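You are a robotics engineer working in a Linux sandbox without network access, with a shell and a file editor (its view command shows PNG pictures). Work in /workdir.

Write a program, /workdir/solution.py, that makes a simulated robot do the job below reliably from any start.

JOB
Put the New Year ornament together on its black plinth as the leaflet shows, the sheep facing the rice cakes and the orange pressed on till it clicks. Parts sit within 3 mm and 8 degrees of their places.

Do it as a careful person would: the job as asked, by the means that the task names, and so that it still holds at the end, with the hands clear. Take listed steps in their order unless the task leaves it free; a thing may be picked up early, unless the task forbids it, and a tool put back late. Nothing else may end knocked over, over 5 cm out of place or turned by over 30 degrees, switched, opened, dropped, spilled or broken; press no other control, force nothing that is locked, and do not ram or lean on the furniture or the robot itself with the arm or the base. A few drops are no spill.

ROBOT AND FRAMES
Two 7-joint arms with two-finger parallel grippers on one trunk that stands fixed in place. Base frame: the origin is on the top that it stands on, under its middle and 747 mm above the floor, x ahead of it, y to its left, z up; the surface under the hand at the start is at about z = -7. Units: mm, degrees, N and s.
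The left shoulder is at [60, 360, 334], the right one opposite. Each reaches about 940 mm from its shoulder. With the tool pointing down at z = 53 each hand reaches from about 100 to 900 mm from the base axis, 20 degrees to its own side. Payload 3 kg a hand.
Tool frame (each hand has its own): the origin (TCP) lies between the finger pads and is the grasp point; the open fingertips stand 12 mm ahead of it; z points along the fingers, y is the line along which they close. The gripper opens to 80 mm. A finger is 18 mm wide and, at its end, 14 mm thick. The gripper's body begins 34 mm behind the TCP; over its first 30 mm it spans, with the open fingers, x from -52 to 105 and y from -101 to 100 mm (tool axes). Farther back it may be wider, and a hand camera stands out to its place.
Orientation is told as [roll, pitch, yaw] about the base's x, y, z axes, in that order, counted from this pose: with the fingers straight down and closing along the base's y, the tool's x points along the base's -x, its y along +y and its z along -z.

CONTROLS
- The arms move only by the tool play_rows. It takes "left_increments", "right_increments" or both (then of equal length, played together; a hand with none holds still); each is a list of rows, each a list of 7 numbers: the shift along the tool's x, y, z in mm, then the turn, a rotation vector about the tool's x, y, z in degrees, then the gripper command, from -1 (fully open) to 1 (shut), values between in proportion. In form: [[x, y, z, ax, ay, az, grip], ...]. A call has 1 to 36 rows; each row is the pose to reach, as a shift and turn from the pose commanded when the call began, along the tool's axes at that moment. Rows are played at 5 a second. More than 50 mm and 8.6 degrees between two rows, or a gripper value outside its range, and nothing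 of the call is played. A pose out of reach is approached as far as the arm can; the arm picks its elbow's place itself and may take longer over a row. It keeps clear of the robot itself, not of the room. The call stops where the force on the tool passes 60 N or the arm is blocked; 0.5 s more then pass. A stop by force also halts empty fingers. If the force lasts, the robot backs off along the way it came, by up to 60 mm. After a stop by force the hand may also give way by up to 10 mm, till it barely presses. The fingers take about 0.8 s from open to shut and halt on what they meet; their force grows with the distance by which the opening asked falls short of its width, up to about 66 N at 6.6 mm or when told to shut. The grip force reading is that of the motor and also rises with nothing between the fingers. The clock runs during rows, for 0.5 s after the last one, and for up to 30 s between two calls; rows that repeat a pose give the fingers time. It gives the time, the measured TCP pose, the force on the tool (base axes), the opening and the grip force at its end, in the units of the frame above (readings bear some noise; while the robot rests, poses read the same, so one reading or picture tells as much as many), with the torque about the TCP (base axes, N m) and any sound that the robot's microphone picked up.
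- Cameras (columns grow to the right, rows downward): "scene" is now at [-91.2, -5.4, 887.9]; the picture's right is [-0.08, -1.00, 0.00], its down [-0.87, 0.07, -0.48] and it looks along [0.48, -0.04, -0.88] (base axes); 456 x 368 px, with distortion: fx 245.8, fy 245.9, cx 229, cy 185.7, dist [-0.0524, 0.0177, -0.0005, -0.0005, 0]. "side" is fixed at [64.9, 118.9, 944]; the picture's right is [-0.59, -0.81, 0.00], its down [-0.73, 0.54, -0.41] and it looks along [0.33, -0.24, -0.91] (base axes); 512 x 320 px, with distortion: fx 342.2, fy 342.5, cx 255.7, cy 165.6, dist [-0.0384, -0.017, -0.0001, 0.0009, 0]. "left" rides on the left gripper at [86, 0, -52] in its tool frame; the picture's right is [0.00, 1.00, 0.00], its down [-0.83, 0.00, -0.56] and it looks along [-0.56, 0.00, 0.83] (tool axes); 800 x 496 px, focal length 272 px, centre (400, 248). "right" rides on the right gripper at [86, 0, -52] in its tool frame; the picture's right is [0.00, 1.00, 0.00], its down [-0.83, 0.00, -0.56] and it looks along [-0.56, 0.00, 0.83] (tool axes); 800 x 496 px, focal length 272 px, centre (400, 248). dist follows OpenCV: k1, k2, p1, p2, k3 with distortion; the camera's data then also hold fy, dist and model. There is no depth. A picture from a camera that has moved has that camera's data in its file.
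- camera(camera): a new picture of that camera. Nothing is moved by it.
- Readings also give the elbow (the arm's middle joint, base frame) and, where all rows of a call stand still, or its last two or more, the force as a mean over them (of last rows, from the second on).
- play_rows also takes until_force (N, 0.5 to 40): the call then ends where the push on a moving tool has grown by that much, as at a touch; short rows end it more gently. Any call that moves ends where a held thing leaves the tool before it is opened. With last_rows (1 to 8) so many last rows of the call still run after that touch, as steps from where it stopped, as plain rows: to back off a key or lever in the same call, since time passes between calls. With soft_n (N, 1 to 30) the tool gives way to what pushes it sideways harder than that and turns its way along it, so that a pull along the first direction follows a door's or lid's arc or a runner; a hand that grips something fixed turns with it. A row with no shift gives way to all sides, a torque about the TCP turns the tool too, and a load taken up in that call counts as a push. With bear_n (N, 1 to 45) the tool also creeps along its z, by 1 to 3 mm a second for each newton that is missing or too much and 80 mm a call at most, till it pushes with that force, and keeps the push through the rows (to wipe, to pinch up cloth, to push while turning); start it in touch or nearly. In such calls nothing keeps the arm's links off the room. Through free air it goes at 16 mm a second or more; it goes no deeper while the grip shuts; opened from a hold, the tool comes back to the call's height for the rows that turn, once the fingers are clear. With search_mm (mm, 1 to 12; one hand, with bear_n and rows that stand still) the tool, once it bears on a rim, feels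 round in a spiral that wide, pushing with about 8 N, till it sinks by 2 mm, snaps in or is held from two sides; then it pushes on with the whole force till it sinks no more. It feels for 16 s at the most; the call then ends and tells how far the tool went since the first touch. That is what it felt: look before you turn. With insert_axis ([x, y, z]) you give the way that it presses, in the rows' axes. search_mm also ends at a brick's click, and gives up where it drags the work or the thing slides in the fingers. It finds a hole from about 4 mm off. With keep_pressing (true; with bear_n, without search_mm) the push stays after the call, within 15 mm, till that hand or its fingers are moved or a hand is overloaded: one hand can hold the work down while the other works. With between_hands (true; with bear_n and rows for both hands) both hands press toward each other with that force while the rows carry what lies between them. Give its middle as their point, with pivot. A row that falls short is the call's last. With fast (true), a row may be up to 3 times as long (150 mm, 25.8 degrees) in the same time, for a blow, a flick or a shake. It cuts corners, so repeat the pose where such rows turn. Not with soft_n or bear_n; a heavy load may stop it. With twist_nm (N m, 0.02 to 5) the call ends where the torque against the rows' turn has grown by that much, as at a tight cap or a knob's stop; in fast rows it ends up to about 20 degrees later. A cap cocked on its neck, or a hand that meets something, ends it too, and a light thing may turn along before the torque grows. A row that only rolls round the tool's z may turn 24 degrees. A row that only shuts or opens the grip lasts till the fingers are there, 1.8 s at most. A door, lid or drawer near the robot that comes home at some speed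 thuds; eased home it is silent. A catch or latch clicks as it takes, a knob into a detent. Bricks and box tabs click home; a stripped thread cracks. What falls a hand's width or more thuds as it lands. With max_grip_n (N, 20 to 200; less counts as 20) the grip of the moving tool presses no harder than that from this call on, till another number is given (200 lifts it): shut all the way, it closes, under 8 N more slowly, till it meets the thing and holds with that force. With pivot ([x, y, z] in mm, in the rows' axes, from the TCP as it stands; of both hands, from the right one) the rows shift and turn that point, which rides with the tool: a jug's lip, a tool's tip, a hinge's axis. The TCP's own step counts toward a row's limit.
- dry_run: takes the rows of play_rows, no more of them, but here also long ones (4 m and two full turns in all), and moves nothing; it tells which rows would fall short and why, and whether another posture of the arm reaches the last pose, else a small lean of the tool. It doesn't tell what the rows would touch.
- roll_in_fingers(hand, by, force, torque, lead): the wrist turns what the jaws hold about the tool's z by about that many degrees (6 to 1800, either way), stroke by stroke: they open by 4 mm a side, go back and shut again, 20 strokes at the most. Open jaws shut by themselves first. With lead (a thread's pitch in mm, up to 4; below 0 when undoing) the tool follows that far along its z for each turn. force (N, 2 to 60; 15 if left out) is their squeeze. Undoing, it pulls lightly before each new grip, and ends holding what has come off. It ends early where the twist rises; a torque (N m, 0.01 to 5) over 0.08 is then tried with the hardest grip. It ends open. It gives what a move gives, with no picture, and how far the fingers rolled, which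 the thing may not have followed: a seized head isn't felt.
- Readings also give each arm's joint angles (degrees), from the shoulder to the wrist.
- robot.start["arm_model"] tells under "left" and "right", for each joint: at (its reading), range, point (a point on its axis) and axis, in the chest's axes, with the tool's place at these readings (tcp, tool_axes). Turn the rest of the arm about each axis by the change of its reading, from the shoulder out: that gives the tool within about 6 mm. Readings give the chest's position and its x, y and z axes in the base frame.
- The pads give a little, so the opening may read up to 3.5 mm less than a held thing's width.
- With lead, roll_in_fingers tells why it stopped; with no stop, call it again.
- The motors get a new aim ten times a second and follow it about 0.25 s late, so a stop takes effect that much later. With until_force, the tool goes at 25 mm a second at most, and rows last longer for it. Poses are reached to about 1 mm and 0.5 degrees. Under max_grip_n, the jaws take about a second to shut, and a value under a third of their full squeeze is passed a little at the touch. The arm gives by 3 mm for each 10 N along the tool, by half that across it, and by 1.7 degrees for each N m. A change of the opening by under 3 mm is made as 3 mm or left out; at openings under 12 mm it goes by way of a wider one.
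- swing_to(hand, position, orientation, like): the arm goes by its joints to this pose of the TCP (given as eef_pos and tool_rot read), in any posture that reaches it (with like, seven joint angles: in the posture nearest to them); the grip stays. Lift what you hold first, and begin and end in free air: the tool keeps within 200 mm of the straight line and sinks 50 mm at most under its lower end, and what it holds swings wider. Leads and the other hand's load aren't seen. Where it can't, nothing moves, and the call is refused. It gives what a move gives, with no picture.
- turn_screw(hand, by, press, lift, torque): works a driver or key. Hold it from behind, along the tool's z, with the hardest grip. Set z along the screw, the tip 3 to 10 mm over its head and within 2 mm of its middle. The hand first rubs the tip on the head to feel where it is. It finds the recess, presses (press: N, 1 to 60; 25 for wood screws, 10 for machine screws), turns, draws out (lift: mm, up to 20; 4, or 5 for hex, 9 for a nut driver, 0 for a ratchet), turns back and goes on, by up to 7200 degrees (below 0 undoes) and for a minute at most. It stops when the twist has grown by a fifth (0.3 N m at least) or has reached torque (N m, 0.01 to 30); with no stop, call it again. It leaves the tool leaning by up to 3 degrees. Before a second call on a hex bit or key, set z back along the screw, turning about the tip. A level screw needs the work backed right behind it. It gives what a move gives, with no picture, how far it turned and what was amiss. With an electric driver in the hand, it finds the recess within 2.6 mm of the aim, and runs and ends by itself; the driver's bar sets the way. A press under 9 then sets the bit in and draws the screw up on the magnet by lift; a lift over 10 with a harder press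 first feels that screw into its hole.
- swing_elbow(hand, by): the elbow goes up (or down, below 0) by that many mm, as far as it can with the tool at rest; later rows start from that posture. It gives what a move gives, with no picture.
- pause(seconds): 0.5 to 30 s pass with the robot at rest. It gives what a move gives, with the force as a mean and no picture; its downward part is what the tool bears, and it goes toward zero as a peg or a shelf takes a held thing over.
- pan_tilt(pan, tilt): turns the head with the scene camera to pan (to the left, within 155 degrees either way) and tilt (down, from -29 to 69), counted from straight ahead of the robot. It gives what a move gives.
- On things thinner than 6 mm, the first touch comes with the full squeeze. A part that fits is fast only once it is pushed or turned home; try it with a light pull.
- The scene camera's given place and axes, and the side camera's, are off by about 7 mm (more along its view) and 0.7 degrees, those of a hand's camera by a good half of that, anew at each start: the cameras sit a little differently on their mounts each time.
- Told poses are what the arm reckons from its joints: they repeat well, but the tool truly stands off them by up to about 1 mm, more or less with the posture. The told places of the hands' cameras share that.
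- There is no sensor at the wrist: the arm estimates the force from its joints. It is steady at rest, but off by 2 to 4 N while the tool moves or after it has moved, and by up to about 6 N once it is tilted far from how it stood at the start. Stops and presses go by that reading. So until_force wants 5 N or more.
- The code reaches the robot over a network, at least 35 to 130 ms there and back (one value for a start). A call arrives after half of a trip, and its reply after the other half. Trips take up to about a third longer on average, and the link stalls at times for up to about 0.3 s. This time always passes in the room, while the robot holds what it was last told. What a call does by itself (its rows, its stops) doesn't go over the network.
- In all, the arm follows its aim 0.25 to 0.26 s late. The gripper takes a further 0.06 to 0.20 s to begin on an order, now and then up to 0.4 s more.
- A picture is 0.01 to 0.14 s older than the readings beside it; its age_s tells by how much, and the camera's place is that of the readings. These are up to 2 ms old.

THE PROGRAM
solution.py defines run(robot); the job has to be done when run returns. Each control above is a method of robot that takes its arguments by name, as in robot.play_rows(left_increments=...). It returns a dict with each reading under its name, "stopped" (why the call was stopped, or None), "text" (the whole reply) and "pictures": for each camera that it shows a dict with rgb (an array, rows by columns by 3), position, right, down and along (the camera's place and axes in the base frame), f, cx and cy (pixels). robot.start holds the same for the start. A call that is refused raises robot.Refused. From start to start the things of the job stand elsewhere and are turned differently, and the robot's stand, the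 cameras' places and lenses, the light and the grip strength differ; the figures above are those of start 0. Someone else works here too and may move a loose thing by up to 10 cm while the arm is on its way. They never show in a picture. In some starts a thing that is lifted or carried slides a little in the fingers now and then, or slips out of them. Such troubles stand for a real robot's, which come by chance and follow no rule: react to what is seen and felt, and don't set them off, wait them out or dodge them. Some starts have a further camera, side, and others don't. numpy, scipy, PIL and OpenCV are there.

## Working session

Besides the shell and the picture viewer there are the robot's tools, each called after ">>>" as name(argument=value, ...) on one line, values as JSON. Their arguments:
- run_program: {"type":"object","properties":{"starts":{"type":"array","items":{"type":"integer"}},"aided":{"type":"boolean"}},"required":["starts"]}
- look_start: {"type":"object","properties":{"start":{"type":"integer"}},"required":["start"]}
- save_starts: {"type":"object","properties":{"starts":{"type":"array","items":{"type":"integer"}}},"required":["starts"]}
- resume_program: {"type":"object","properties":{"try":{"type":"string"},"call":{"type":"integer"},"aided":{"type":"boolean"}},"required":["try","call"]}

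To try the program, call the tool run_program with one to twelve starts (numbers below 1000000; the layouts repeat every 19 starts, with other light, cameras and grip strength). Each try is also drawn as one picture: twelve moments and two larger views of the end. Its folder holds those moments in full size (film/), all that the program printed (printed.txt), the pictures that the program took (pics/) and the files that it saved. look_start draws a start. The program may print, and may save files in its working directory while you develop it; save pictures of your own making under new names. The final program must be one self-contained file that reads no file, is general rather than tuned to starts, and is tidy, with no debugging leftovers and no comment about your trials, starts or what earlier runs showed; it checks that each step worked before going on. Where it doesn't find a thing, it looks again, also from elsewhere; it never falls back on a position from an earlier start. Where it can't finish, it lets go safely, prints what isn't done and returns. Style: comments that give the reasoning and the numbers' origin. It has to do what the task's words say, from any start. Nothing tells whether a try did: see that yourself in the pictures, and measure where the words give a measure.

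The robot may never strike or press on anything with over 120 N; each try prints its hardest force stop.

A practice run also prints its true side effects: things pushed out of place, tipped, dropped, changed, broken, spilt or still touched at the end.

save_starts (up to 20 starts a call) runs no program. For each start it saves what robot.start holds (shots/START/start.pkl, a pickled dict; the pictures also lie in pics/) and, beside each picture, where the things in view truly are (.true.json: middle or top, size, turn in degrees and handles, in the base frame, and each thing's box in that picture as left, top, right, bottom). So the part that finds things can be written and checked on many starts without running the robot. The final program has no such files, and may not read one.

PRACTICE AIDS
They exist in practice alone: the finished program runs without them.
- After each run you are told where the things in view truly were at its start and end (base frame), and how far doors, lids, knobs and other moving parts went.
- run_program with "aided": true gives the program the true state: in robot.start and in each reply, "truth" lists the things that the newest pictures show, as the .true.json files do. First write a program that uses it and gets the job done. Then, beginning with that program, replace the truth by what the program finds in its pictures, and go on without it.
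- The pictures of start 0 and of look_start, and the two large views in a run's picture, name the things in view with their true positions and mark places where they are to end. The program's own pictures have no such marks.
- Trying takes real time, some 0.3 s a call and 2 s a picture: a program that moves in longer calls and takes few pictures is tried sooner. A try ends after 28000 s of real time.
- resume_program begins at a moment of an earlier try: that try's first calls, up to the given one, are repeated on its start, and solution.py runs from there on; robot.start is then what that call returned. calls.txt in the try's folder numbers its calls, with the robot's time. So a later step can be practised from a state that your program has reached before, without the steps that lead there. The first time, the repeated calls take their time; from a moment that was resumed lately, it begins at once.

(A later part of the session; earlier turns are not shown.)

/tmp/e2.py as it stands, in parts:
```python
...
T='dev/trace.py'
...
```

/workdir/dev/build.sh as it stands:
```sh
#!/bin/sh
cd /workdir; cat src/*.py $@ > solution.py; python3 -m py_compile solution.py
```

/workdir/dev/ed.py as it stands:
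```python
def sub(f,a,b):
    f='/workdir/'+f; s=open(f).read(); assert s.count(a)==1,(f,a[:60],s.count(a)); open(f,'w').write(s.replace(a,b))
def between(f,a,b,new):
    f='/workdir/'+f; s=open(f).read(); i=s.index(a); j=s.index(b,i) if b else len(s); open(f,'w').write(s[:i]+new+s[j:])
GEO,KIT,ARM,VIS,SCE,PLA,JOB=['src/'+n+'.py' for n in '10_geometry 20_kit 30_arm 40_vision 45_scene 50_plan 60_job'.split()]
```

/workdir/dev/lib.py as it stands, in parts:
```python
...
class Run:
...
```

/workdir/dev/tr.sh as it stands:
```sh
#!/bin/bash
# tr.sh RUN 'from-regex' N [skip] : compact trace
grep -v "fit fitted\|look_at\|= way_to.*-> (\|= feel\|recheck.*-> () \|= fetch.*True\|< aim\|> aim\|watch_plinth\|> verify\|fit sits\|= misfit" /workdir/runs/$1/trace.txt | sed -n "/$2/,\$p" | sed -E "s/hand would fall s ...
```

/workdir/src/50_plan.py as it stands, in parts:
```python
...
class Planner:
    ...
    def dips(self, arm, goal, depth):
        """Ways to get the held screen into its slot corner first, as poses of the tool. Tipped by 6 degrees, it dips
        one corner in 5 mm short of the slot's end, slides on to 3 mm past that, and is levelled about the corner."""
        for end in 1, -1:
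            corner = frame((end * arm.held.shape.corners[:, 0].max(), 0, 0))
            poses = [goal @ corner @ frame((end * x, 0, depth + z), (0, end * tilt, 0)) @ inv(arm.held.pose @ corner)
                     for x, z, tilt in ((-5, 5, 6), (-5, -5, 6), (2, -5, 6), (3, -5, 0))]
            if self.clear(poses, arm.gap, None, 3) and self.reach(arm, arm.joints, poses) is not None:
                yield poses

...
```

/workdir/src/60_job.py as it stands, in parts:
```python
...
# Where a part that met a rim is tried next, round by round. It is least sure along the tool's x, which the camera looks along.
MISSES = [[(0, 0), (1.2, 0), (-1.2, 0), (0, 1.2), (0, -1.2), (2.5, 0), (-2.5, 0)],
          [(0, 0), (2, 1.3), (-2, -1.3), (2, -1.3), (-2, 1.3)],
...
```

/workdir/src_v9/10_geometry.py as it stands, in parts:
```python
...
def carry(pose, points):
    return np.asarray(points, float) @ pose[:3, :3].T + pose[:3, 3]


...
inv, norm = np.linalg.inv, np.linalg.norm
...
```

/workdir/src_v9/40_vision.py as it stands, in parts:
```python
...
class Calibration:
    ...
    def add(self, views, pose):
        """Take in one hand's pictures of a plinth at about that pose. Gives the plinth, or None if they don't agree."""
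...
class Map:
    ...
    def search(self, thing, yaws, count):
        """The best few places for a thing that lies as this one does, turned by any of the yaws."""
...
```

```bash
cd /workdir && cat > /tmp/e.py <<'E'
exec(open('/workdir/dev/ed.py').read())
sub(PLA,"one corner in 5 mm short of the slot's end, slides on to 3 mm past that,","one corner in 7 mm short of the slot's end, slides on to 5 mm past that,")
sub(PLA,"((-5, 5, 6), (-5, -5, 6), (2, -5, 6), (3, -5, 0))","((-7, 5, 6), (-7, -5, 6), (4, -5, 6), (5, -5, 0))")
E
python3 /tmp/e.py; cat > /tmp/scr.py <<'E'
import glob,re,collections,sys
C=collections.defaultdict(collections.Counter); T=collections.Counter(); who=collections.defaultdict(list)
for f in sorted(glob.glob('runs/0[2-9]*_start*/trace.txt')):
    if f<'runs/'+sys.argv[1] or '040_' in f: continue
    L=open(f).read().split('\n'); on=False; held=None; inj=set()
    for l in L:
        l=re.sub(' +',' ',l)
        m=re.search(r'INJECT (.*?) [-\d]',l)
        if m: inj.add(m.group(1))
        m=re.search(r'> insert (left|right) (.*)',l)
        if m: held=m.group(2).strip()
        if '> lower' in l and held: on=True; n=0
        if on and 'until_force' in l: n+=1
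        if on and '< lower' in l: on=False; C[held][(min(n,4),l.split()[-1])]+=1; held=None
        m=re.search(r'! (verify|take|bring|aim|lower|put_down) (.*)',l)
        if m and not inj: T[m.group(2).strip()]+=1; who[m.group(2).strip()].append(f[5:].split('/')[0].replace('_start','s'))
for k,v in C.items(): print(k,sorted(v.items()))
for k,v in T.most_common(): print(v,k,' '.join(who[k][:8]))
E
python3 /tmp/scr.py 021
```

```text
screen [((1, 'True'), 55), ((2, 'True'), 7), ((3, 'True'), 4), ((4, 'False'), 2), ((4, 'True'), 3)]
bamboo [((1, 'True'), 135), ((2, 'True'), 3)]
large cake [((1, 'True'), 66), ((2, 'True'), 4)]
small cake [((1, 'True'), 65)]
orange [((1, 'True'), 59), ((2, 'True'), 4)]
sign [((1, 'True'), 52), ((3, 'True'), 10), ((4, 'False'), 1), ((4, 'True'), 1)]
sheep [((1, 'True'), 52), ((2, 'True'), 3), ((3, 'True'), 2), ((4, 'False'), 1)]
5 the large cake is not where it was 021s40 022s55 022s57 038s12 038s13
3 the sheep slipped out of the fingers 021s40 036s16 036s16
3 the small cake is not where it was 021s49 022s53 034s0
3 the screen slid in the fingers as it was lifted 035s1 035s1 035s1
2 the bamboo does not sit in its place 021s47 038s18
2 there is no place to set the screen down 035s1 035s1
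2 the fingers did not get round the bamboo 036s12 036s12
1 the sheep does not sit in its place 021s45
1 the bamboo is turned another way than it seemed 022s59
1 the small cake slipped out of the fingers 024s71
1 the screen tray has been moved 034s5
1 the screen has slid in the fingers 036s16
1 the sheep has been moved 037s4
```

```bash
cd /workdir && cat > /tmp/e.py <<'E'
exec(open('/workdir/dev/ed.py').read())
sub(JOB,"[[(0, 0), (1.2, 0), (-1.2, 0), (0, 1.2), (0, -1.2), (2.5, 0), (-2.5, 0)],","[[(0, 0), (-1.2, 0), (1.2, 0), (0, 1.2), (0, -1.2), (-2.5, 0), (2.5, 0)],")
E
python3 /tmp/e.py; dev/build.sh dev/trace.py; df -h /workdir | tail -1; cat dev/endscore.py
```

```text
/dev/vda        252G   17G   65G  21% /
# stdin lines: start then 9 x (x y z yaw) in the order plinth, large, small, screen, bamboo, bamboo, sign, sheep, orange
import sys, numpy as np
names='lar sma scr bam bam sig she ora'.split()
for l in sys.stdin:
    if not l.strip(): continue
    v=l.replace(';',' ').split(); a=np.array(v[1:],float).reshape(9,4); p=a[0]; t=np.radians(p[3]); R=np.array([[np.cos(t),-np.sin(t)],[np.sin(t),np.cos(t)]])
    rel=np.c_[(a[1:,:2]-p[:2])@R,a[1:,2]-p[2]]
    g=np.array([(0,-12,63.5),(0,-12,84.5),(0,54,77.3),(83,26,60.2),(83,26,60.2),(-78,-40,51.8),(74.7,-40,39.9),(0,-12,106.2)])-(0,0,52)
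    g[3:5,0]*=np.sign(rel[3:5,0]); s=(rel*g).sum()/(g*g).sum(); e=np.linalg.norm(rel-s*g,axis=1); y=(a[1:,3]-p[3]+180)%360-180
    print(v[0],'s=%.3f'%s,'worst %.1f mm (%s)'%(e.max(),names[e.argmax()]),'%.0f deg'%np.abs(y[2:7]).max(),'orange dz %.1f'%(rel-s*g)[7,2])
```

>>> run_program(starts=[75,76,77,78,79,80,81,82,83,84,85,86], aided=true)

```text
start 75: the program ran to its end; ended at 628 s after 424 calls; force stops 0; side effects: none; picture: runs/041_start75/film.png
truly, at the start (base frame, mm): ornament plinth middle [294.0, -125.0, 50.0], turned 103.0 degrees; large rice cake middle [265.0, 87.0, 17.0], turned -89.0 degrees; small rice cake middle [368.0, -344.0, 15.0], turned -85.0 degrees; gold screen middle [484.0, -396.0, 61.0], turned -85.0 degrees; bamboo decoration middle [194.0, 181.0, 39.0], turned 112.0 degrees; bamboo decoration middle [367.0, -399.0, 44.0], turned 140.0 degrees; greeting sign middle [357.0, 88.0, 36.0], turned -89.0 degrees; clay sheep middle [439.0, -443.0, 25.0], turned 31.0 degrees; wooden orange middle [301.0, 172.0, 17.0], turned 170.0 degrees; ornament leaflet middle [577.0, -71.0, 132.0], turned -77.0 degrees; gold screen board middle [420.0, -382.0, 11.0], turned -85.0 degrees; yuzu soap middle [569.0, 450.0, 29.0], turned 109.0 degrees; blue t-shirt middle [375.0, 403.0, 11.0], its own corners (two of the hem, then the upper outer ends) [[487.0, 452.0, 11.0], [502.0, 387.0, 8.0], [420.0, 338.0, 9.0], [391.0, 480.0, 11.0]], the middle of its top edge [497.0, 431.0, 7.0], 27% lying open; rice cake board middle [308.0, 126.0, 11.0], turned -89.0 degrees
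truly, at the end (base frame, mm): ornament plinth middle [294.0, -125.0, 50.0], turned 103.0 degrees; large rice cake middle [306.0, -122.0, 61.0], turned 41.0 degrees; small rice cake middle [306.0, -123.0, 81.0], turned -130.0 degrees; gold screen middle [244.0, -136.0, 75.0], turned 103.0 degrees; bamboo decoration middle [252.0, -52.0, 58.0], turned 101.0 degrees; bamboo decoration middle [287.0, -208.0, 58.0], turned 104.0 degrees; greeting sign middle [348.0, -190.0, 50.0], turned 102.0 degrees; clay sheep middle [316.0, -46.0, 38.0], turned 102.0 degrees; wooden orange middle [306.0, -122.0, 102.0], turned 116.0 degrees
large cake: the large cake is not where it was
The ornament is together.

start 76: the program ran to its end; ended at 667 s after 453 calls; force stops 0; side effects: none; picture: runs/041_start76/film.png
truly, at the start (base frame, mm): ornament plinth middle [352.0, -97.0, 42.0], turned 7.0 degrees; large rice cake middle [294.0, 104.0, 9.0], turned -81.0 degrees; small rice cake middle [355.0, -311.0, 8.0], turned -81.0 degrees; gold screen middle [472.0, -355.0, 53.0], turned -81.0 degrees; bamboo decoration middle [381.0, 53.0, 31.0], turned 26.0 degrees; bamboo decoration middle [520.0, -327.0, 31.0], turned -40.0 degrees; greeting sign middle [383.0, 118.0, 29.0], turned -81.0 degrees; clay sheep middle [447.0, -239.0, 12.0], turned 15.0 degrees; wooden orange middle [253.0, 240.0, 4.0], turned 164.0 degrees; ornament leaflet middle [593.0, -62.0, 126.0], turned -82.0 degrees; gold screen board middle [409.0, -346.0, 4.0], turned -81.0 degrees; yuzu soap middle [611.0, 456.0, 12.0], turned -81.0 degrees; blue t-shirt middle [415.0, 420.0, 4.0], its own corners (two of the hem, then the upper outer ends) [[530.0, 462.0, 4.0],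 [540.0, 396.0, 1.0], [455.0, 353.0, 2.0], [435.0, 497.0, 4.0]], the middle of its top edge [537.0, 441.0, 0.0], 27% lying open
truly, at the end (base frame, mm): ornament plinth middle [350.0, -102.0, 42.0], turned 8.0 degrees; large rice cake middle [351.0, -113.0, 53.0], turned 36.0 degrees; small rice cake middle [351.0, -113.0, 72.0], turned 61.0 degrees; gold screen middle [343.0, -51.0, 66.0], turned 8.0 degrees; bamboo decoration middle [269.0, -89.0, 50.0], turned 10.0 degrees; bamboo decoration middle [424.0, -66.0, 50.0], turned 9.0 degrees; greeting sign middle [283.0, -150.0, 42.0], turned 9.0 degrees; clay sheep middle [426.0, -129.0, 31.0], turned 8.0 degrees; wooden orange middle [352.0, -113.0, 93.0], turned 105.0 degrees
orange: the orange does not sit in its place
The ornament is together.

start 77: the program ran to its end; ended at 543 s after 373 calls; force stops 0; side effects: none; picture: runs/041_start77/film.png
truly, at the start (base frame, mm): ornament plinth middle [216.0, 79.0, 49.0], turned 108.0 degrees; large rice cake middle [253.0, 262.0, 15.0], turned -80.0 degrees; small rice cake middle [308.0, -135.0, 13.0], turned -84.0 degrees; gold screen middle [428.0, -187.0, 60.0], turned -84.0 degrees; bamboo decoration middle [292.0, 419.0, 37.0], turned 133.0 degrees; bamboo decoration middle [485.0, -222.0, 37.0], turned -58.0 degrees; greeting sign middle [345.0, 279.0, 35.0], turned -80.0 degrees; clay sheep middle [374.0, -138.0, 23.0], turned 100.0 degrees; wooden orange middle [322.0, 201.0, 9.0], turned 10.0 degrees; ornament leaflet middle [553.0, 100.0, 130.0], turned -82.0 degrees; blue t-shirt middle [368.0, 582.0, 9.0], its own corners (two of the hem, then the upper outer ends) [[482.0, 627.0, 9.0], [493.0, 561.0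, 6.0], [409.0, 516.0, 7.0], [386.0, 659.0, 9.0]], the middle of its top edge [490.0, 606.0, 5.0], 27% lying open; gold screen board middle [362.0, -174.0, 9.0], turned -84.0 degrees; rice cake board middle [289.0, 309.0, 9.0], turned -80.0 degrees; yuzu soap middle [563.0, 622.0, 9.0], turned -80.0 degrees
truly, at the end (base frame, mm): ornament plinth middle [217.0, 75.0, 49.0], turned 108.0 degrees; large rice cake middle [229.0, 79.0, 60.0], turned 24.0 degrees; small rice cake middle [228.0, 79.0, 81.0], turned -21.0 degrees; gold screen middle [166.0, 58.0, 74.0], turned 108.0 degrees; bamboo decoration middle [218.0, -11.0, 57.0], turned 109.0 degrees; bamboo decoration middle [167.0, 145.0, 57.0], turned 106.0 degrees; greeting sign middle [279.0, 14.0, 49.0], turned 108.0 degrees; clay sheep middle [231.0, 157.0, 37.0], turned 108.0 degrees; wooden orange middle [228.0, 78.0, 103.0], turned -54.0 degrees
The ornament is together.

start 78: the program ran to its end; ended at 599 s after 391 calls; force stops 0; side effects: none; picture: runs/041_start78/film.png
truly, at the start (base frame, mm): ornament plinth middle [288.0, -88.0, 44.0], turned 165.0 degrees; large rice cake middle [312.0, 132.0, 10.0], turned -105.0 degrees; small rice cake middle [262.0, -328.0, 8.0], turned -77.0 degrees; gold screen middle [385.0, -365.0, 55.0], turned -77.0 degrees; bamboo decoration middle [259.0, 258.0, 33.0], turned 109.0 degrees; bamboo decoration middle [445.0, -497.0, 9.0], turned -169.0 degrees; greeting sign middle [402.0, 108.0, 30.0], turned -105.0 degrees; clay sheep middle [292.0, -253.0, 13.0], turned 52.0 degrees; wooden orange middle [342.0, 45.0, 5.0], turned 48.0 degrees; ornament leaflet middle [571.0, -104.0, 126.0], turned -93.0 degrees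; yuzu soap middle [703.0, 400.0, 5.0], turned -93.0 degrees; blue t-shirt middle [504.0, 406.0, 4.0], its own corners (two of the hem, then the upper outer ends) [[625.0, 423.0, 5.0], [622.0, 357.0, 2.0], [529.0, 332.0, 3.0], [540.0, 477.0, 5.0]], the middle of its top edge [628.0, 401.0, 1.0], 27% lying open; rice cake board middle [365.0, 158.0, 5.0], turned -105.0 degrees; gold screen board middle [319.0, -360.0, 5.0], turned -77.0 degrees
truly, at the end (base frame, mm): ornament plinth middle [285.0, -87.0, 44.0], turned 164.0 degrees; large rice cake middle [289.0, -76.0, 55.0], turned 139.0 degrees; small rice cake middle [289.0, -76.0, 76.0], turned 126.0 degrees; gold screen middle [270.0, -138.0, 69.0], turned 164.0 degrees; bamboo decoration middle [356.0, -134.0, 52.0], turned 164.0 degrees; bamboo decoration middle [200.0, -90.0, 52.0], turned 163.0 degrees; greeting sign middle [369.0, -71.0, 44.0], turned 164.0 degrees; clay sheep middle [226.0, -29.0, 32.0], turned 164.0 degrees; wooden orange middle [288.0, -76.0, 97.0], turned 52.0 degrees
The ornament is together.

start 79: the program ran to its end; ended at 656 s after 438 calls; force stops 0; side effects: none; picture: runs/041_start79/film.png
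truly, at the start (base frame, mm): ornament plinth middle [265.0, -60.0, 43.0], turned -150.0 degrees; large rice cake middle [236.0, 191.0, 10.0], turned -85.0 degrees; small rice cake middle [267.0, -226.0, 8.0], turned -85.0 degrees; gold screen middle [383.0, -279.0, 54.0], turned -85.0 degrees; bamboo decoration middle [240.0, 125.0, 32.0], turned -6.0 degrees; bamboo decoration middle [300.0, -310.0, 38.0], turned 163.0 degrees; greeting sign middle [327.0, 199.0, 30.0], turned -85.0 degrees; clay sheep middle [317.0, -366.0, 13.0], turned -3.0 degrees; wooden orange middle [300.0, 131.0, 5.0], turned 171.0 degrees; ornament leaflet middle [520.0, -70.0, 126.0], turned -86.0 degrees; gold screen board middle [319.0, -265.0, 5.0], turned -85.0 degrees; yuzu soap middle [577.0, 520.0, 6.0], turned -85.0 degrees; blue t-shirt middle [379.0, 498.0, 5.0], its own corners (two of the hem, then the upper outer ends) [[497.0, 532.0, 5.0], [502.0, 466.0, 2.0], [414.0, 428.0, 3.0], [404.0, 573.0, 5.0]], the middle of its top edge [503.0, 510.0, 1.0], 27% lying open; rice cake board middle [276.0, 233.0, 5.0], turned -85.0 degrees
truly, at the end (base frame, mm): ornament plinth middle [268.0, -59.0, 43.0], turned -150.0 degrees; large rice cake middle [263.0, -49.0, 54.0], turned -172.0 degrees; small rice cake middle [262.0, -49.0, 75.0], turned 161.0 degrees; gold screen middle [294.0, -103.0, 68.0], turned -150.0 degrees; bamboo decoration middle [350.0, -40.0, 51.0], turned -149.0 degrees; bamboo decoration middle [212.0, -121.0, 51.0], turned -152.0 degrees; greeting sign middle [314.0, 12.0, 43.0], turned -150.0 degrees; clay sheep middle [187.0, -62.0, 32.0], turned -150.0 degrees; wooden orange middle [262.0, -49.0, 96.0], turned 91.0 degrees
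orange: the orange is not where it was
The ornament is together.

start 80: the program ran to its end; ended at 602 s after 382 calls; force stops 0; side effects: none; picture: runs/041_start80/film.png
truly, at the start (base frame, mm): ornament plinth middle [318.0, 1.0, 47.0], turned 164.0 degrees; large rice cake middle [335.0, 158.0, 14.0], turned -98.0 degrees; small rice cake middle [249.0, -276.0, 12.0], turned -86.0 degrees; gold screen middle [361.0, -331.0, 57.0], turned -86.0 degrees; bamboo decoration middle [298.0, 304.0, 35.0], turned -76.0 degrees; bamboo decoration middle [315.0, -359.0, 41.0], turned -33.0 degrees; greeting sign middle [424.0, 145.0, 33.0], turned -98.0 degrees; clay sheep middle [229.0, -389.0, 22.0], turned 8.0 degrees; wooden orange middle [507.0, 255.0, 9.0], turned 15.0 degrees; ornament leaflet middle [569.0, -64.0, 130.0], turned -101.0 degrees; blue t-shirt middle [544.0, 423.0, 9.0], its own corners (two of the hem, then the upper outer ends) [[667.0, 429.0, 9.0], [657.0, 363.0, 6.0], [563.0, 347.0, 7.0], [587.0, 491.0, 9.0]], the middle of its top edge [668.0, 406.0, 5.0], 27% lying open; yuzu soap middle [742.0, 399.0, 27.0], turned 85.0 degrees; rice cake board middle [383.0, 189.0, 9.0], turned -98.0 degrees
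truly, at the end (base frame, mm): ornament plinth middle [318.0, 1.0, 47.0], turned 164.0 degrees; large rice cake middle [320.0, 12.0, 57.0], turned -122.0 degrees; small rice cake middle [321.0, 12.0, 77.0], turned 22.0 degrees; gold screen middle [304.0, -48.0, 71.0], turned 164.0 degrees; bamboo decoration middle [235.0, -1.0, 54.0], turned 163.0 degrees; bamboo decoration middle [386.0, -44.0, 54.0], turned 161.0 degrees; greeting sign middle [399.0, 18.0, 47.0], turned 164.0 degrees; clay sheep middle [260.0, 57.0, 35.0], turned 164.0 degrees; wooden orange middle [321.0, 12.0, 98.0], turned 83.0 degrees
The ornament is together.

start 81: the program ran to its end; ended at 561 s after 499 calls; force stops 14, the hardest at 72 N; side effects: none; picture: runs/041_start81/film.png
truly, at the start (base frame, mm): ornament plinth middle [290.0, -69.0, 50.0], turned -36.0 degrees; large rice cake middle [231.0, 174.0, 16.0], turned -75.0 degrees; small rice cake middle [341.0, -281.0, 14.0], turned -73.0 degrees; gold screen middle [467.0, -309.0, 61.0], turned -73.0 degrees; bamboo decoration middle [259.0, 98.0, 38.0], turned -4.0 degrees; bamboo decoration middle [419.0, -360.0, 44.0], turned 95.0 degrees; greeting sign middle [321.0, 198.0, 36.0], turned -75.0 degrees; clay sheep middle [412.0, -305.0, 24.0], turned 22.0 degrees; wooden orange middle [367.0, 300.0, 11.0], turned 80.0 degrees; ornament leaflet middle [545.0, 35.0, 131.0], turned -75.0 degrees; yuzu soap middle [516.0, 538.0, 12.0], turned -75.0 degrees; gold screen board middle [401.0, -309.0, 11.0], turned -73.0 degrees; blue t-shirt middle [325.0, 483.0, 10.0], its own corners (two of the hem, then the upper outer ends) [[435.0, 537.0, 10.0], [452.0, 472.0, 7.0], [372.0, 420.0, 8.0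], [337.0, 561.0, 10.0]], the middle of its top edge [445.0, 516.0, 6.0], 27% lying open; rice cake board middle [264.0, 223.0, 11.0], turned -75.0 degrees
truly, at the end (base frame, mm): ornament plinth middle [288.0, -67.0, 50.0], turned -36.0 degrees; large rice cake middle [231.0, 174.0, 16.0], turned -75.0 degrees; small rice cake middle [341.0, -281.0, 14.0], turned -73.0 degrees; gold screen middle [319.0, -25.0, 75.0], turned -36.0 degrees; bamboo decoration middle [259.0, 98.0, 38.0], turned -4.0 degrees; bamboo decoration middle [424.0, -169.0, 38.0], turned -20.0 degrees; greeting sign middle [321.0, 198.0, 36.0], turned -75.0 degrees; clay sheep middle [412.0, -305.0, 24.0], turned 22.0 degrees; wooden orange middle [367.0, 300.0, 11.0], turned 80.0 degrees
d): the force on the tool passed its limit at 67 N (the readings are from after the stop); the commanded pose is now the measured one)
bamboo: the right arm did not get through (stopped in row 1 (right hand): the force on the tool passed its limit at 60 N (the readings are from after the stop); the commanded pose is now the measured one)
bamboo: the right arm did not get through (stopped in row 1 (right hand): the force on the tool passed its limit at 62 N (the readings are from after the stop); the commanded pose is now the measured one)
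bamboo: the right arm did not get through (stopped in row 1 (right hand): the force on the tool passed its limit at 71 N (the readings are from after the stop); the commanded pose is now the measured one)
bamboo: the right arm did not get through (stopped in row 1 (right hand): the force on the tool passed its limit at 69 N (the readings are from after the stop); the commanded pose is now the measured one)
bamboo: the right arm did not get through (stopped in row 1 (right hand): the force on the tool passed its limit at 65 N (the readings are from after the stop); the commanded pose is now the measured one)
bamboo: the right arm did not get through (stopped in row 1 (right hand): the force on the tool passed its limit at 66 N (the readings are from after the stop); the commanded pose is now the measured one)
bamboo: the right arm did not get through (stopped in row 1 (right hand): the force on the tool passed its limit at 69 N (the readings are from after the stop); the commanded pose is now the measured one)
bamboo: the right arm did not get through (stopped in row 1 (right hand): the force on the tool passed its limit at 67 N (the readings are from after the stop); the commanded pose is now the measured one)
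bamboo: the right arm did not get through (stopped in row 1 (right hand): the force on the tool passed its limit at 66 N (the readings are from after the stop); the commanded pose is now the measured one)
bamboo: the right arm did not get through (stopped in row 1 (right hand): the force on the tool passed its limit at 70 N (the readings are from after the stop); the commanded pose is now the measured one)
Not done: the bamboo could not be put in its place; the bamboo is not in its place; the bamboo is not in its place; the large cake is not in its place; the small cake is not in its place; the orange is not in its place; the sign is not in its place; the sheep is not in its place; the orange was not heard to click

start 82: the program ran to its end; ended at 163 s after 85 calls; force stops 0; side effects: none; picture: runs/041_start82/film.png
truly, at the start (base frame, mm): ornament plinth middle [274.0, -64.0, 46.0], turned -106.0 degrees; large rice cake middle [295.0, 161.0, 13.0], turned -81.0 degrees; small rice cake middle [360.0, -244.0, 11.0], turned -86.0 degrees; gold screen middle [472.0, -298.0, 56.0], turned -86.0 degrees; bamboo decoration middle [255.0, 242.0, 40.0], turned -170.0 degrees; bamboo decoration middle [438.0, -337.0, 40.0], turned 97.0 degrees; greeting sign middle [383.0, 176.0, 32.0], turned -81.0 degrees; clay sheep middle [429.0, -228.0, 21.0], turned -28.0 degrees; wooden orange middle [345.0, 309.0, 8.0], turned 33.0 degrees; ornament leaflet middle [592.0, 2.0, 129.0], turned -79.0 degrees; yuzu soap middle [610.0, 534.0, 8.0], turned -81.0 degrees; blue t-shirt middle [414.0, 499.0, 8.0], its own corners (two of the hem, then the upper outer ends) [[529.0, 541.0, 8.0], [539.0, 475.0, 5.0], [454.0, 431.0, 6.0], [435.0, 576.0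, 8.0]], the middle of its top edge [537.0, 519.0, 4.0], 27% lying open; gold screen board middle [410.0, -283.0, 8.0], turned -86.0 degrees; rice cake board middle [330.0, 205.0, 8.0], turned -81.0 degrees
truly, at the end (base frame, mm): ornament plinth middle [274.0, -64.0, 46.0], turned -106.0 degrees; large rice cake middle [295.0, 161.0, 13.0], turned -81.0 degrees; small rice cake middle [360.0, -244.0, 11.0], turned -86.0 degrees; gold screen middle [472.0, -298.0, 56.0], turned -86.0 degrees; bamboo decoration middle [255.0, 242.0, 40.0], turned -170.0 degrees; bamboo decoration middle [438.0, -337.0, 40.0], turned 97.0 degrees; greeting sign middle [383.0, 176.0, 32.0], turned -81.0 degrees; clay sheep middle [429.0, -228.0, 21.0], turned -28.0 degrees; wooden orange middle [345.0, 309.0, 8.0], turned 33.0 degrees
Not done: list index out of range; the screen is not in its place; the bamboo is not in its place; the bamboo is not in its place; the large cake is not in its place; the small cake is not in its place; the orange is not in its place; the sign is not in its place; the sheep is not in its place; the orange was not heard to click

start 83: the program ran to its end; ended at 678 s after 439 calls; force stops 0; side effects: none; picture: runs/041_start83/film.png
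truly, at the start (base frame, mm): 
truly, at the end (base frame, mm): ornament plinth middle [277.0, -17.0, 45.0], turned 173.0 degrees; large rice cake middle [279.0, -6.0, 56.0], turned 148.0 degrees; small rice cake middle [279.0, -6.0, 76.0], turned -118.0 degrees; gold screen middle [271.0, -69.0, 69.0], turned 173.0 degrees; bamboo decoration middle [354.0, -52.0, 53.0], turned 173.0 degrees; bamboo decoration middle [194.0, -32.0, 53.0], turned 173.0 degrees; greeting sign middle [357.0, 11.0, 45.0], turned 173.0 degrees; clay sheep middle [210.0, 31.0, 33.0], turned 172.0 degrees; wooden orange middle [279.0, -6.0, 97.0], turned 52.0 degrees
sheep: the sheep slipped out of the fingers
sheep: the sheep is not where it was
The ornament is together.

start 84: the program ran to its end; ended at 690 s after 440 calls; force stops 0; side effects: none; picture: runs/041_start84/film.png
truly, at the start (base frame, mm): ornament plinth middle [285.0, 75.0, 42.0], turned -159.0 degrees; large rice cake middle [354.0, 273.0, 10.0], turned -106.0 degrees; small rice cake middle [224.0, -152.0, 8.0], turned -99.0 degrees; gold screen middle [321.0, -231.0, 53.0], turned -99.0 degrees; bamboo decoration middle [433.0, 329.0, 37.0], turned -157.0 degrees; bamboo decoration middle [272.0, -228.0, 37.0], turned 168.0 degrees; greeting sign middle [440.0, 248.0, 29.0], turned -106.0 degrees; clay sheep middle [186.0, -242.0, 18.0], turned 71.0 degrees; wooden orange middle [350.0, 380.0, 10.0], turned 35.0 degrees; ornament leaflet middle [572.0, 70.0, 126.0], turned -104.0 degrees; blue t-shirt middle [603.0, 525.0, 5.0], its own corners (two of the hem, then the upper outer ends) [[725.0, 517.0, 5.0], [708.0, 453.0, 2.0], [613.0, 447.0, 3.0], [652.0, 587.0, 5.0]],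 the middle of its top edge [724.0, 494.0, 1.0], 27% lying open; gold screen board middle [264.0, -202.0, 5.0], turned -99.0 degrees; rice cake board middle [405.0, 297.0, 5.0], turned -106.0 degrees
truly, at the end (base frame, mm): ornament plinth middle [282.0, 74.0, 42.0], turned -160.0 degrees; large rice cake middle [278.0, 85.0, 53.0], turned -179.0 degrees; small rice cake middle [277.0, 84.0, 73.0], turned 146.0 degrees; gold screen middle [299.0, 26.0, 66.0], turned -160.0 degrees; bamboo decoration middle [363.0, 77.0, 50.0], turned -158.0 degrees; bamboo decoration middle [217.0, 23.0, 50.0], turned -160.0 degrees; greeting sign middle [338.0, 134.0, 42.0], turned -160.0 degrees; clay sheep middle [202.0, 84.0, 31.0], turned -160.0 degrees; wooden orange middle [278.0, 84.0, 94.0], turned 35.0 degrees
The ornament is together.

start 85: the program ran to its end; ended at 697 s after 453 calls; force stops 0; side effects: none; picture: runs/041_start85/film.png
truly, at the start (base frame, mm): ornament plinth middle [251.0, -52.0, 47.0], turned 103.0 degrees; large rice cake middle [281.0, 172.0, 13.0], turned -90.0 degrees; small rice cake middle [264.0, -238.0, 12.0], turned -95.0 degrees; gold screen middle [370.0, -312.0, 59.0], turned -95.0 degrees; bamboo decoration middle [345.0, 248.0, 42.0], turned -8.0 degrees; bamboo decoration middle [236.0, -386.0, 36.0], turned -136.0 degrees; greeting sign middle [374.0, 172.0, 34.0], turned -90.0 degrees; clay sheep middle [333.0, -251.0, 22.0], turned -133.0 degrees; wooden orange middle [402.0, 251.0, 14.0], turned 45.0 degrees; ornament leaflet middle [544.0, -40.0, 129.0], turned -90.0 degrees; blue t-shirt middle [453.0, 466.0, 7.0], its own corners (two of the hem, then the upper outer ends) [[573.0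, 489.0, 8.0], [572.0, 422.0, 5.0], [481.0, 393.0, 6.0], [485.0, 538.0, 8.0]], the middle of its top edge [577.0, 467.0, 4.0], 27% lying open; yuzu soap middle [652.0, 470.0, 9.0], turned -90.0 degrees; rice cake board middle [325.0, 211.0, 8.0], turned -90.0 degrees
truly, at the end (base frame, mm): ornament plinth middle [251.0, -57.0, 47.0], turned 104.0 degrees; large rice cake middle [263.0, -55.0, 59.0], turned 25.0 degrees; small rice cake middle [262.0, -55.0, 79.0], turned 157.0 degrees; gold screen middle [199.0, -69.0, 72.0], turned 103.0 degrees; bamboo decoration middle [245.0, -142.0, 55.0], turned 105.0 degrees; bamboo decoration middle [207.0, 16.0, 55.0], turned 103.0 degrees; greeting sign middle [307.0, -122.0, 47.0], turned 104.0 degrees; clay sheep middle [272.0, 24.0, 36.0], turned 104.0 degrees; wooden orange middle [263.0, -54.0, 101.0], turned 38.0 degrees
The ornament is together.

start 86: the program ran to its end; ended at 611 s after 405 calls; force stops 0; side effects: none; picture: runs/041_start86/film.png
truly, at the start (base frame, mm): ornament plinth middle [225.0, -92.0, 43.0], turned -77.0 degrees; large rice cake middle [249.0, 115.0, 9.0], turned -66.0 degrees; small rice cake middle [299.0, -319.0, 7.0], turned -53.0 degrees; gold screen middle [430.0, -302.0, 55.0], turned -53.0 degrees; bamboo decoration middle [178.0, 89.0, 32.0], turned -77.0 degrees; bamboo decoration middle [441.0, -403.0, 32.0], turned -78.0 degrees; greeting sign middle [336.0, 154.0, 29.0], turned -66.0 degrees; clay sheep middle [369.0, -347.0, 17.0], turned 68.0 degrees; wooden orange middle [187.0, 197.0, 9.0], turned -166.0 degrees; ornament leaflet middle [542.0, -27.0, 124.0], turned -78.0 degrees; rice cake board middle [274.0, 170.0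, 3.0], turned -66.0 degrees; gold screen board middle [366.0, -325.0, 3.0], turned -53.0 degrees; yuzu soap middle [536.0, 494.0, 11.0], turned -78.0 degrees; blue t-shirt middle [342.0, 447.0, 3.0], its own corners (two of the hem, then the upper outer ends) [[454.0, 495.0, 3.0], [469.0, 430.0, 0.0], [386.0, 382.0, 1.0], [358.0, 524.0, 3.0]], the middle of its top edge [463.0, 474.0, -1.0], 27% lying open
truly, at the end (base frame, mm): ornament plinth middle [224.0, -93.0, 43.0], turned -77.0 degrees; large rice cake middle [213.0, -96.0, 55.0], turned -98.0 degrees; small rice cake middle [213.0, -96.0, 76.0], turned -21.0 degrees; gold screen middle [277.0, -81.0, 69.0], turned -77.0 degrees; bamboo decoration middle [232.0, -6.0, 52.0], turned -79.0 degrees; bamboo decoration middle [268.0, -168.0, 52.0], turned -77.0 degrees; greeting sign middle [168.0, -26.0, 43.0], turned -78.0 degrees; clay sheep middle [202.0, -174.0, 31.0], turned -77.0 degrees; wooden orange middle [213.0, -96.0, 98.0], turned 11.0 degrees
screen: the screen is turned another way than it seemed
The ornament is together.
```

```bash
cd /workdir; tail -12 runs/041_start82/trace.txt | sed -E 's/ +/ /g' | cut -c1-420; grep -n " ! " runs/041_start82/trace.txt | cut -c1-200; echo; W=230 dev/tr.sh 041_start81 '> do bamboo' 48
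```

```text
 70 25 = look_at right [275.5 -63.1 46.5] -> view14 
 70 40 < calibrate -> None [-0.26 -4.38 5.26 -0.21 -0.32 -0.26]
 71 40 = way_to right [382.2 -30. 225.3 0. 0. 34. -0. ] -> (([302.9 -96.8 181.1 129.6 -0.2 0.1 0. ]), [21], ()) 
 75 40 = look_at right (340, -30) -> view15 
 76 40 = way_to right [ 442.2 -200. 225.3 0. 0. 34. -0. ] -> ((), ([394.4 -63.8 225.1 0.1 -0.1 34.2 0. ], [406.4 -97.9 225.1 0.1 -0.1 34.2 0. ], [ 418.3 -131.9 225.2 0.1 -0.1 34.1 0. ], [ 430.2 -166. 225.3 0. -0. 34.1 0. ], [ 442.2 -200. 225.3 0. 0. 34. -0. ]), ()) 
 78 40 = look_at right (400, -200) -> view16 
 79 40 = way_to right [ 442.2 -380. 225.3 0. 0. 34. -0. ] -> ((), ([ 442.3 -236.6 225.2 0.1 0.2 33.8 -0. ], [ 442.3 -272.5 225.2 0.1 0.1 33.9 -0. ], [ 442.2 -308.3 225.3 0.1 0.1 33.9 -0. ], [ 442.2 -344.2 225.3 0. 0. 34. -0. ], [ 442.2 -380. 225.3 -0. 0. 34. -0. ]), ()) 
 81 40 = look_at right (400, -380) -> view17 
 81 43 = find tray map -> (0.65, tray[330.3 205.5 -5.2 -0.3 -0. 99.5]) 
 81 50 = find tray map -> (0.38, tray[ 411.8 -281.9 -4.6 -0. -0. 95.5]) 
 81 59 = find screen map -> (0.43, screen[ 472.9 -298.2 2.5 0.1 -0.3 -86.2]) 
 81 60 > finish

 126 83 > do bamboo
 130 85 > take bamboo[ 420.2 -360.5 4.7 -0.6 -0.1 93.6] Pick(right [ 22 -30 -30 137 0 73 24.] grip[ 0.6 -1.9 55.7 -120 13 -7.5 0 ] w19.0)
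 134 85 settle bamboo (view27) 0.66 [-0.25 0.31 -0.05 -0.05 0.03 1.13]
 136 86 settle bamboo (view27, view28) 0.62 [-0.27 0.45 -0.08 0.01 0.03 1.26]
 138 86 play r 9 [ 0.5 -0.3 25.2 -0.4 0.1 0 0.2] uf8.0 | pos [420.7, -359.6, 60.4] F [-0.5, -0.8, 1.5] gap 30.7 0.1 | 
 139 86 play r 2 [ 0 0 0 0 0 0 1.] {'max_grip_n': 20} | pos [421.0, -359.4, 60.6] F [-0.5, -0.2, 1.5] gap 18.2 19.6 | 
 140 86 play r 2 [0 0 0 0 0 0 1.] {'max_grip_n': 200} | pos [421.0, -359.3, 60.7] F [-0.3, -0.2, 1.4] gap 17.8 33.8 | 
 142 87 = watch_held right view29 -> 0.13 [ 0.79 -1.62 56.12 -120.03 13.02 -7.5 0 ]
 142 87 > insert right bamboo
 147 88 = watch_held right view30 -> 0.13 [ 0.74 -1.62 56.11 -120.07 12.93 -7.45 0 ]
 148 88 = bring right ((0, [236.8 1.6 18.6 143.9 0 0 0 ])) -> [236.8 1.6 18.6 143.9 0 0 0 ] 
 149 90 = watch_held right view31 -> 0.13 [ 0.66 -1.65 56.12 -120.05 12.92 -7.43 0 ]
 150 90 play r 5 [-4.6 -0.5 17.8 -0.2 0.2 0.5 1 ] uf8.0 | pos [236.3, 0.5, 103.0] F [-0.1, -0.1, 1.6] gap 8.2 33.8 | TOUCH 
 151 91 = watch_held right view32 -> 0.12 [ 0.6 -1.64 56.12 -120.01 12.87 -7.37 0 ]
 151 91 > lower right [237 1.6 18.6 143.9 0 0 0 ] 8.81 [7]
 152 91 MISS right [ 2 -0.8 -5.5 0.3 0.5 -0.1] [ 82.9 5 -24.7 158 -53.5 7.9 -92.7]
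 153 91 MISS right [ 0.9 -1.8 -5.1 -0.1 0.4 0.1] [ 82.9 5.1 -24.2 157.9 -53 8.2 -92.8]
 154 91 MISS right [ 2.3 -1.7 -4.7 0.2 0.3 0 ] [ 82.3 5.3 -23.9 157.9 -52.7 7.8 -93.3]
 155 91 MISS right [ 1.8 -1.7 -4.7 0.2 0.4 -0.3] [ 82.4 5.3 -24 157.8 -53.3 7.8 -93.1]
 156 91 play r 1 [-1.9 1.7 4.7 -0.2 -0.4 0.3 1 ] {} | pos [236.4, 1.5, 101.3] F [1.6, 0.0, 1.0] gap 8.2 34.1 | the force on the tool passed its limit at 65 
 156 91 MISS right [ 1.7 -1.5 -4 0.3 0.3 -0.1] [ 81.9 5.4 -23.6 157.8 -53.5 7.7 -92.8]
 156 91 ! lower the right arm did not get through (stopped in row 1 (right hand): the force on the tool passed its limit at 65 N (the readings are from after the stop); the commanded pose is now the measured one)
 156 91 ! insert the right arm did not get through (stopped in row 1 (right hand): the force on the tool passed its limit at 65 N (the readings are from after the stop); the commanded pose is now the measured one)
 156 91 > look_round
 166 91 > insert right bamboo
 169 93 = watch_held right view36 -> 0.13 [ 0.64 -1.56 56.11 -120.12 13.07 -7.4 0 ]
 170 93 = bring right ((0, [237 1.6 18.6 143.9 0 0 0 ])) -> [237 1.6 18.6 143.9 0 0 0 ] 
 171 94 = watch_held right view37 -> 0.14 [ 0.76 -1.59 56.1 -120.02 12.98 -7.46 0 ]
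 172 94 play r 5 [-4.8 0 18.8 0.2 0.1 0.1 1 ] uf8.0 | pos [236.9, 0.3, 102.5] F [0.7, -0.2, 1.0] gap 8.2 34.2 | TOUCH 
 173 95 = watch_held right view38 -> 0.14 [ 0.63 -1.6 56.12 -120.06 12.94 -7.34 0 ]
 173 95 > lower right [236.9 1.6 18.6 143.9 0 0 0 ] 8.81 [7]
 174 95 MISS right [ 1.6 -0.9 -5.7 0.1 0.3 0 ] [ 77 4.9 -18.8 157.8 -54.9 8.4 -91.6]
 175 95 MISS right [ 2.1 -1.7 -5.2 0.2 0.6 -0.1] [ 77.1 5.2 -19.1 157.5 -56.2 8.1 -90.5]
 176 95 MISS right [ 2.1 -2.1 -4.9 0.2 0.3 0 ] [ 76.5 5.2 -18.3 157.6 -54.3 8.2 -92.1]
 177 95 MISS right [ 1.7 -2.1 -4.8 0.4 0.6 0 ] [ 77 5.3 -19 157.5 -56.4 7.9 -90.2]
 178 95 play r 1 [-1.8 2.1 4.8 -0.4 -0.6 0 1 ] {} | pos [236.0, 2.0, 101.1] F [0.4, -0.8, 1.7] gap 8.2 33.9 | the force on the tool passed its limit at 69 
 178 95 MISS right [ 1.6 -2.1 -4.3 0.4 0.4 -0.1] [ 76.2 5.4 -18.2 157.5 -56 7.8 -90.8]
 178 95 ! lower the right arm did not get through (stopped in row 1 (right hand): the force on the tool passed its limit at 69 N (the readings are from after the stop); the commanded pose is now the measured one)
 178 95 ! insert the right arm did not get through (stopped in row 1 (right hand): the force on the tool passed its limit at 69 N (the readings are from after the stop); the commanded pose is now the measured one)
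 178 95 > look_round
 188 95 > insert right bamboo
 191 97 = watch_held right view42 -> 0.11 [ 0.59 -1.5 56.11 -120.11 13.08 -7.38 0 ]
 192 97 = bring right ((0, [236.9 1.6 18.6 143.9 0 0 0 ])) -> [236.9 1.6 18.6 143.9 0 0 0 ] 
 193 98 = watch_held right view43 -> 0.11 [ 0.62 -1.53 56.1 -120.03 13.02 -7.42 0 ]
 194 98 play r 5 [-4.9 0.2 18 -0.2 0.3 -0.2 1 ] uf8.0 | pos [236.3, 0.5, 103.5] F [1.6, -0.5, 0.2] gap 8.2 34.2 | TOUCH 
 195 99 = watch_held right view44 -> 0.11 [ 0.68 -1.6 56.1 -120.04 12.95 -7.39 0 ]
 195 99 > lower right [236.7 1.4 18.6 143.9 0 0 0 ] 8.81 [7]
 196 99 MISS right [ 1.7 -1.3 -5.4 0 0.3 0 ] [ 71.7 4.6 -13.5 157.7 -55 9 -91.7]
```

View /workdir/runs/041_start81/film.png

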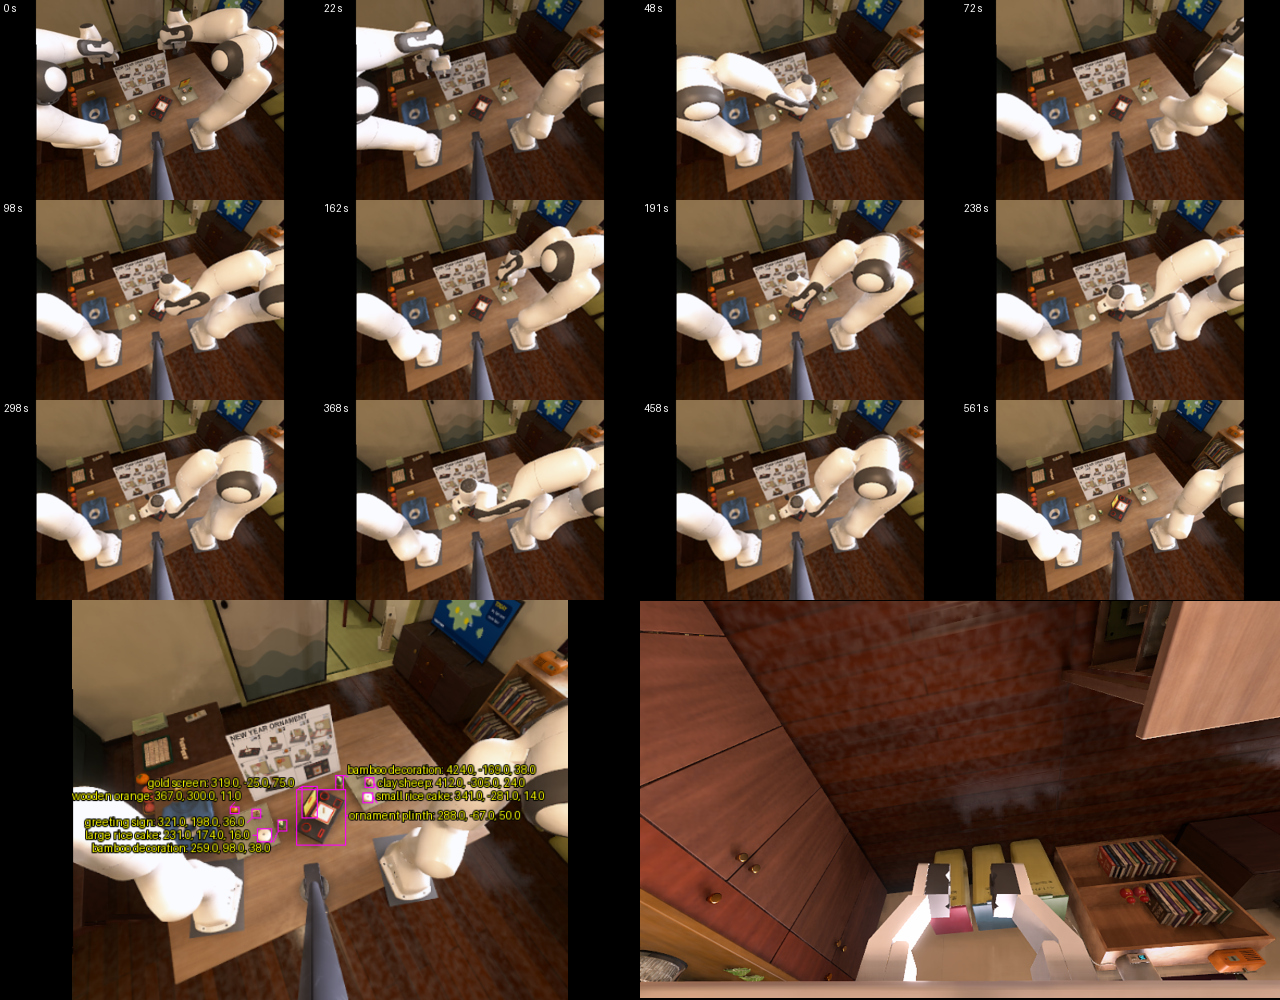

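```bash
cd /workdir && export OMP_NUM_THREADS=1 OPENBLAS_NUM_THREADS=1; python3 dev/show.py 041_start81 29:2 30:2 32:2; python3 - <<'E'
exec(open('/workdir/dev/lib.py').read())
R=Run('041_start81')
for n in range(28,34):
    r=R.recs[n]; t=min((t for t in r['truth'] if 'bamboo' in t['name']),key=lambda t:norm(t['centre']-r['pose'][:3,3])); print(n,r['gap'],carry(inv(r['pose']),t['centre']),t['tilt'],t['yaw'],t['foot_top_z'])
E
sed -n '/def find_tray/,$p' src/45_scene.py
```

```text
28 30.7 [-2.87 -0.86 46.36] 0 95.0 [5.0, 83.0]
29 8.2 [-6.73  2.84 35.96] 4 107.0 [14.0, 95.0]
30 8.2 [-6.94  2.31 35.74] 3 -24.0 [122.0, 203.0]
31 8.2 [-6.6   2.69 35.59] 4 -23.0 [32.0, 112.0]
32 8.2 [-6.97  3.78 35.4 ] 3 -23.0 [27.0, 108.0]
33 8.2 [-6.1   2.95 34.16] 8 -22.0 [150.0, 234.0]
    def find_tray(self, chart):
        """Add a tray, turned so that its rack fits, with the screen or the sign that stands in that rack."""
        score, tray = self.find('tray', chart, (0, 180))
        if score < DOUBTED:
            return
        # It is only 20 mm longer than wide, so a quarter turn about any of its corners fits two of its sides as well.
        across = best_of([self.settle(tray.at(tray.pose @ frame((x, y, 0), (0, 0, 90))), chart.views, self.others(), 5)
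                          for x in (-10, 0, 10) for y in (-10, 0, 10)])[1]
        options = []
        for name, tray, turn in itertools.product(RACKS, (tray, across), (0, 180)):
            if all(other.name != name + ' tray' for other in self.trays):
                whole = Thing(name + ' tray', self.shapes[name + ' tray'], tray.pose @ spin(turn))
                whole = self.settle(whole, chart.views, self.others(), 4)[1]
                score, part = self.settle(self.racked(whole), chart.views, self.others() + [whole], 2)
                options.append((score + 2 * support(whole, chart.views, self.others() + [part])[0], whole, part))
        _, whole, part = best_of(options)
        score, whole = self.pin_down(self.grounded(whole), chart.views, self.others() + [part], 3)
        if score > FOUND and all(norm(whole.middle - other.middle) > 150 for other in self.trays):  # or it is the other's sides
            self.backs.setdefault(part.name, part.pose[:3, 1])
            self.trays.append(self.grounded(whole))

    def racked(self, tray):
        name = tray.name.split()[0]
        return Thing(name, self.shapes[name], tray.pose @ frame(np.multiply(RACKS[name], self.scale)))

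    def find_missing(self, views, area=WHOLE_TABLE):
        """Look in the pictures for whatever has no known place. The plinth's colours are much like the
        parts', so it comes last."""
        chart = self.chart(views, area, blind=[self.plinth, *self.placed.values()])
        for _ in range(2 - len(self.trays)):
            self.find_tray(chart)
        for name in self.missing():
            finds = []
            for found in self.candidates(name, chart):
                finds.append(found)
                if found[0] > SURE:
                    break
            score, part = best_of(finds, CHANCE)
            if score > FOUND:
                self.loose.append(self.faced(part, views) if name in RACKS else part)

    def faced(self, board, views):
        """A board's outline doesn't tell how it is turned. Its two faces look the same, so its back stays where it was,
        or is the face that it lies on. A lying sign's foot is the end with no writing."""
        if board.pose[:3, 1] @ (self.backs.get(board.name, UP) - 2 * UP) < 0:
            board = board.at(board.pose @ spin(180))
        if board.name == 'screen' or board.pose[2, 2] > 0.7:
            return board
        poses = board.pose, board.pose @ frame(2 * board.shape.middle, (0, 180, 0))
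        feet = np.array([carry(pose, np.mgrid[-9:10, -3:-2, 5:16].reshape(3, -1).T) for pose in poses])
        seeing = [v for v in views if v.shows(v.project(feet)).all() and not v.hidden(np.vstack(feet), self.others()).any()]
        return board.at(poses[np.argmin(sum(view.tones(view.colours(view.project(feet)))[..., 2].std(1) for view in seeing or views))])

    def candidates(self, name, chart):
        """Places for a part with their supports: in its rack, anywhere on the chart, cocked in the rack, and by or on the plinth."""
        racked = [self.racked(tray) for tray in self.trays if tray.name == name + ' tray']
        for part in racked:
            yield self.pin_down(part, chart.views, self.others(), 2)
        yield self.find(name, chart, floor=FLOOR / 2)
        for part in racked:
            yield self.cocked(part, RACK_DEPTH, chart.views)
        chart = self.chart(chart.views, (self.plinth.middle[:2], (190, 190)))
        score, part = best_of([self.find(name, chart, floor=floor) for floor in (0, SLAB, STAND)])
        yield score - 0.08, part
```

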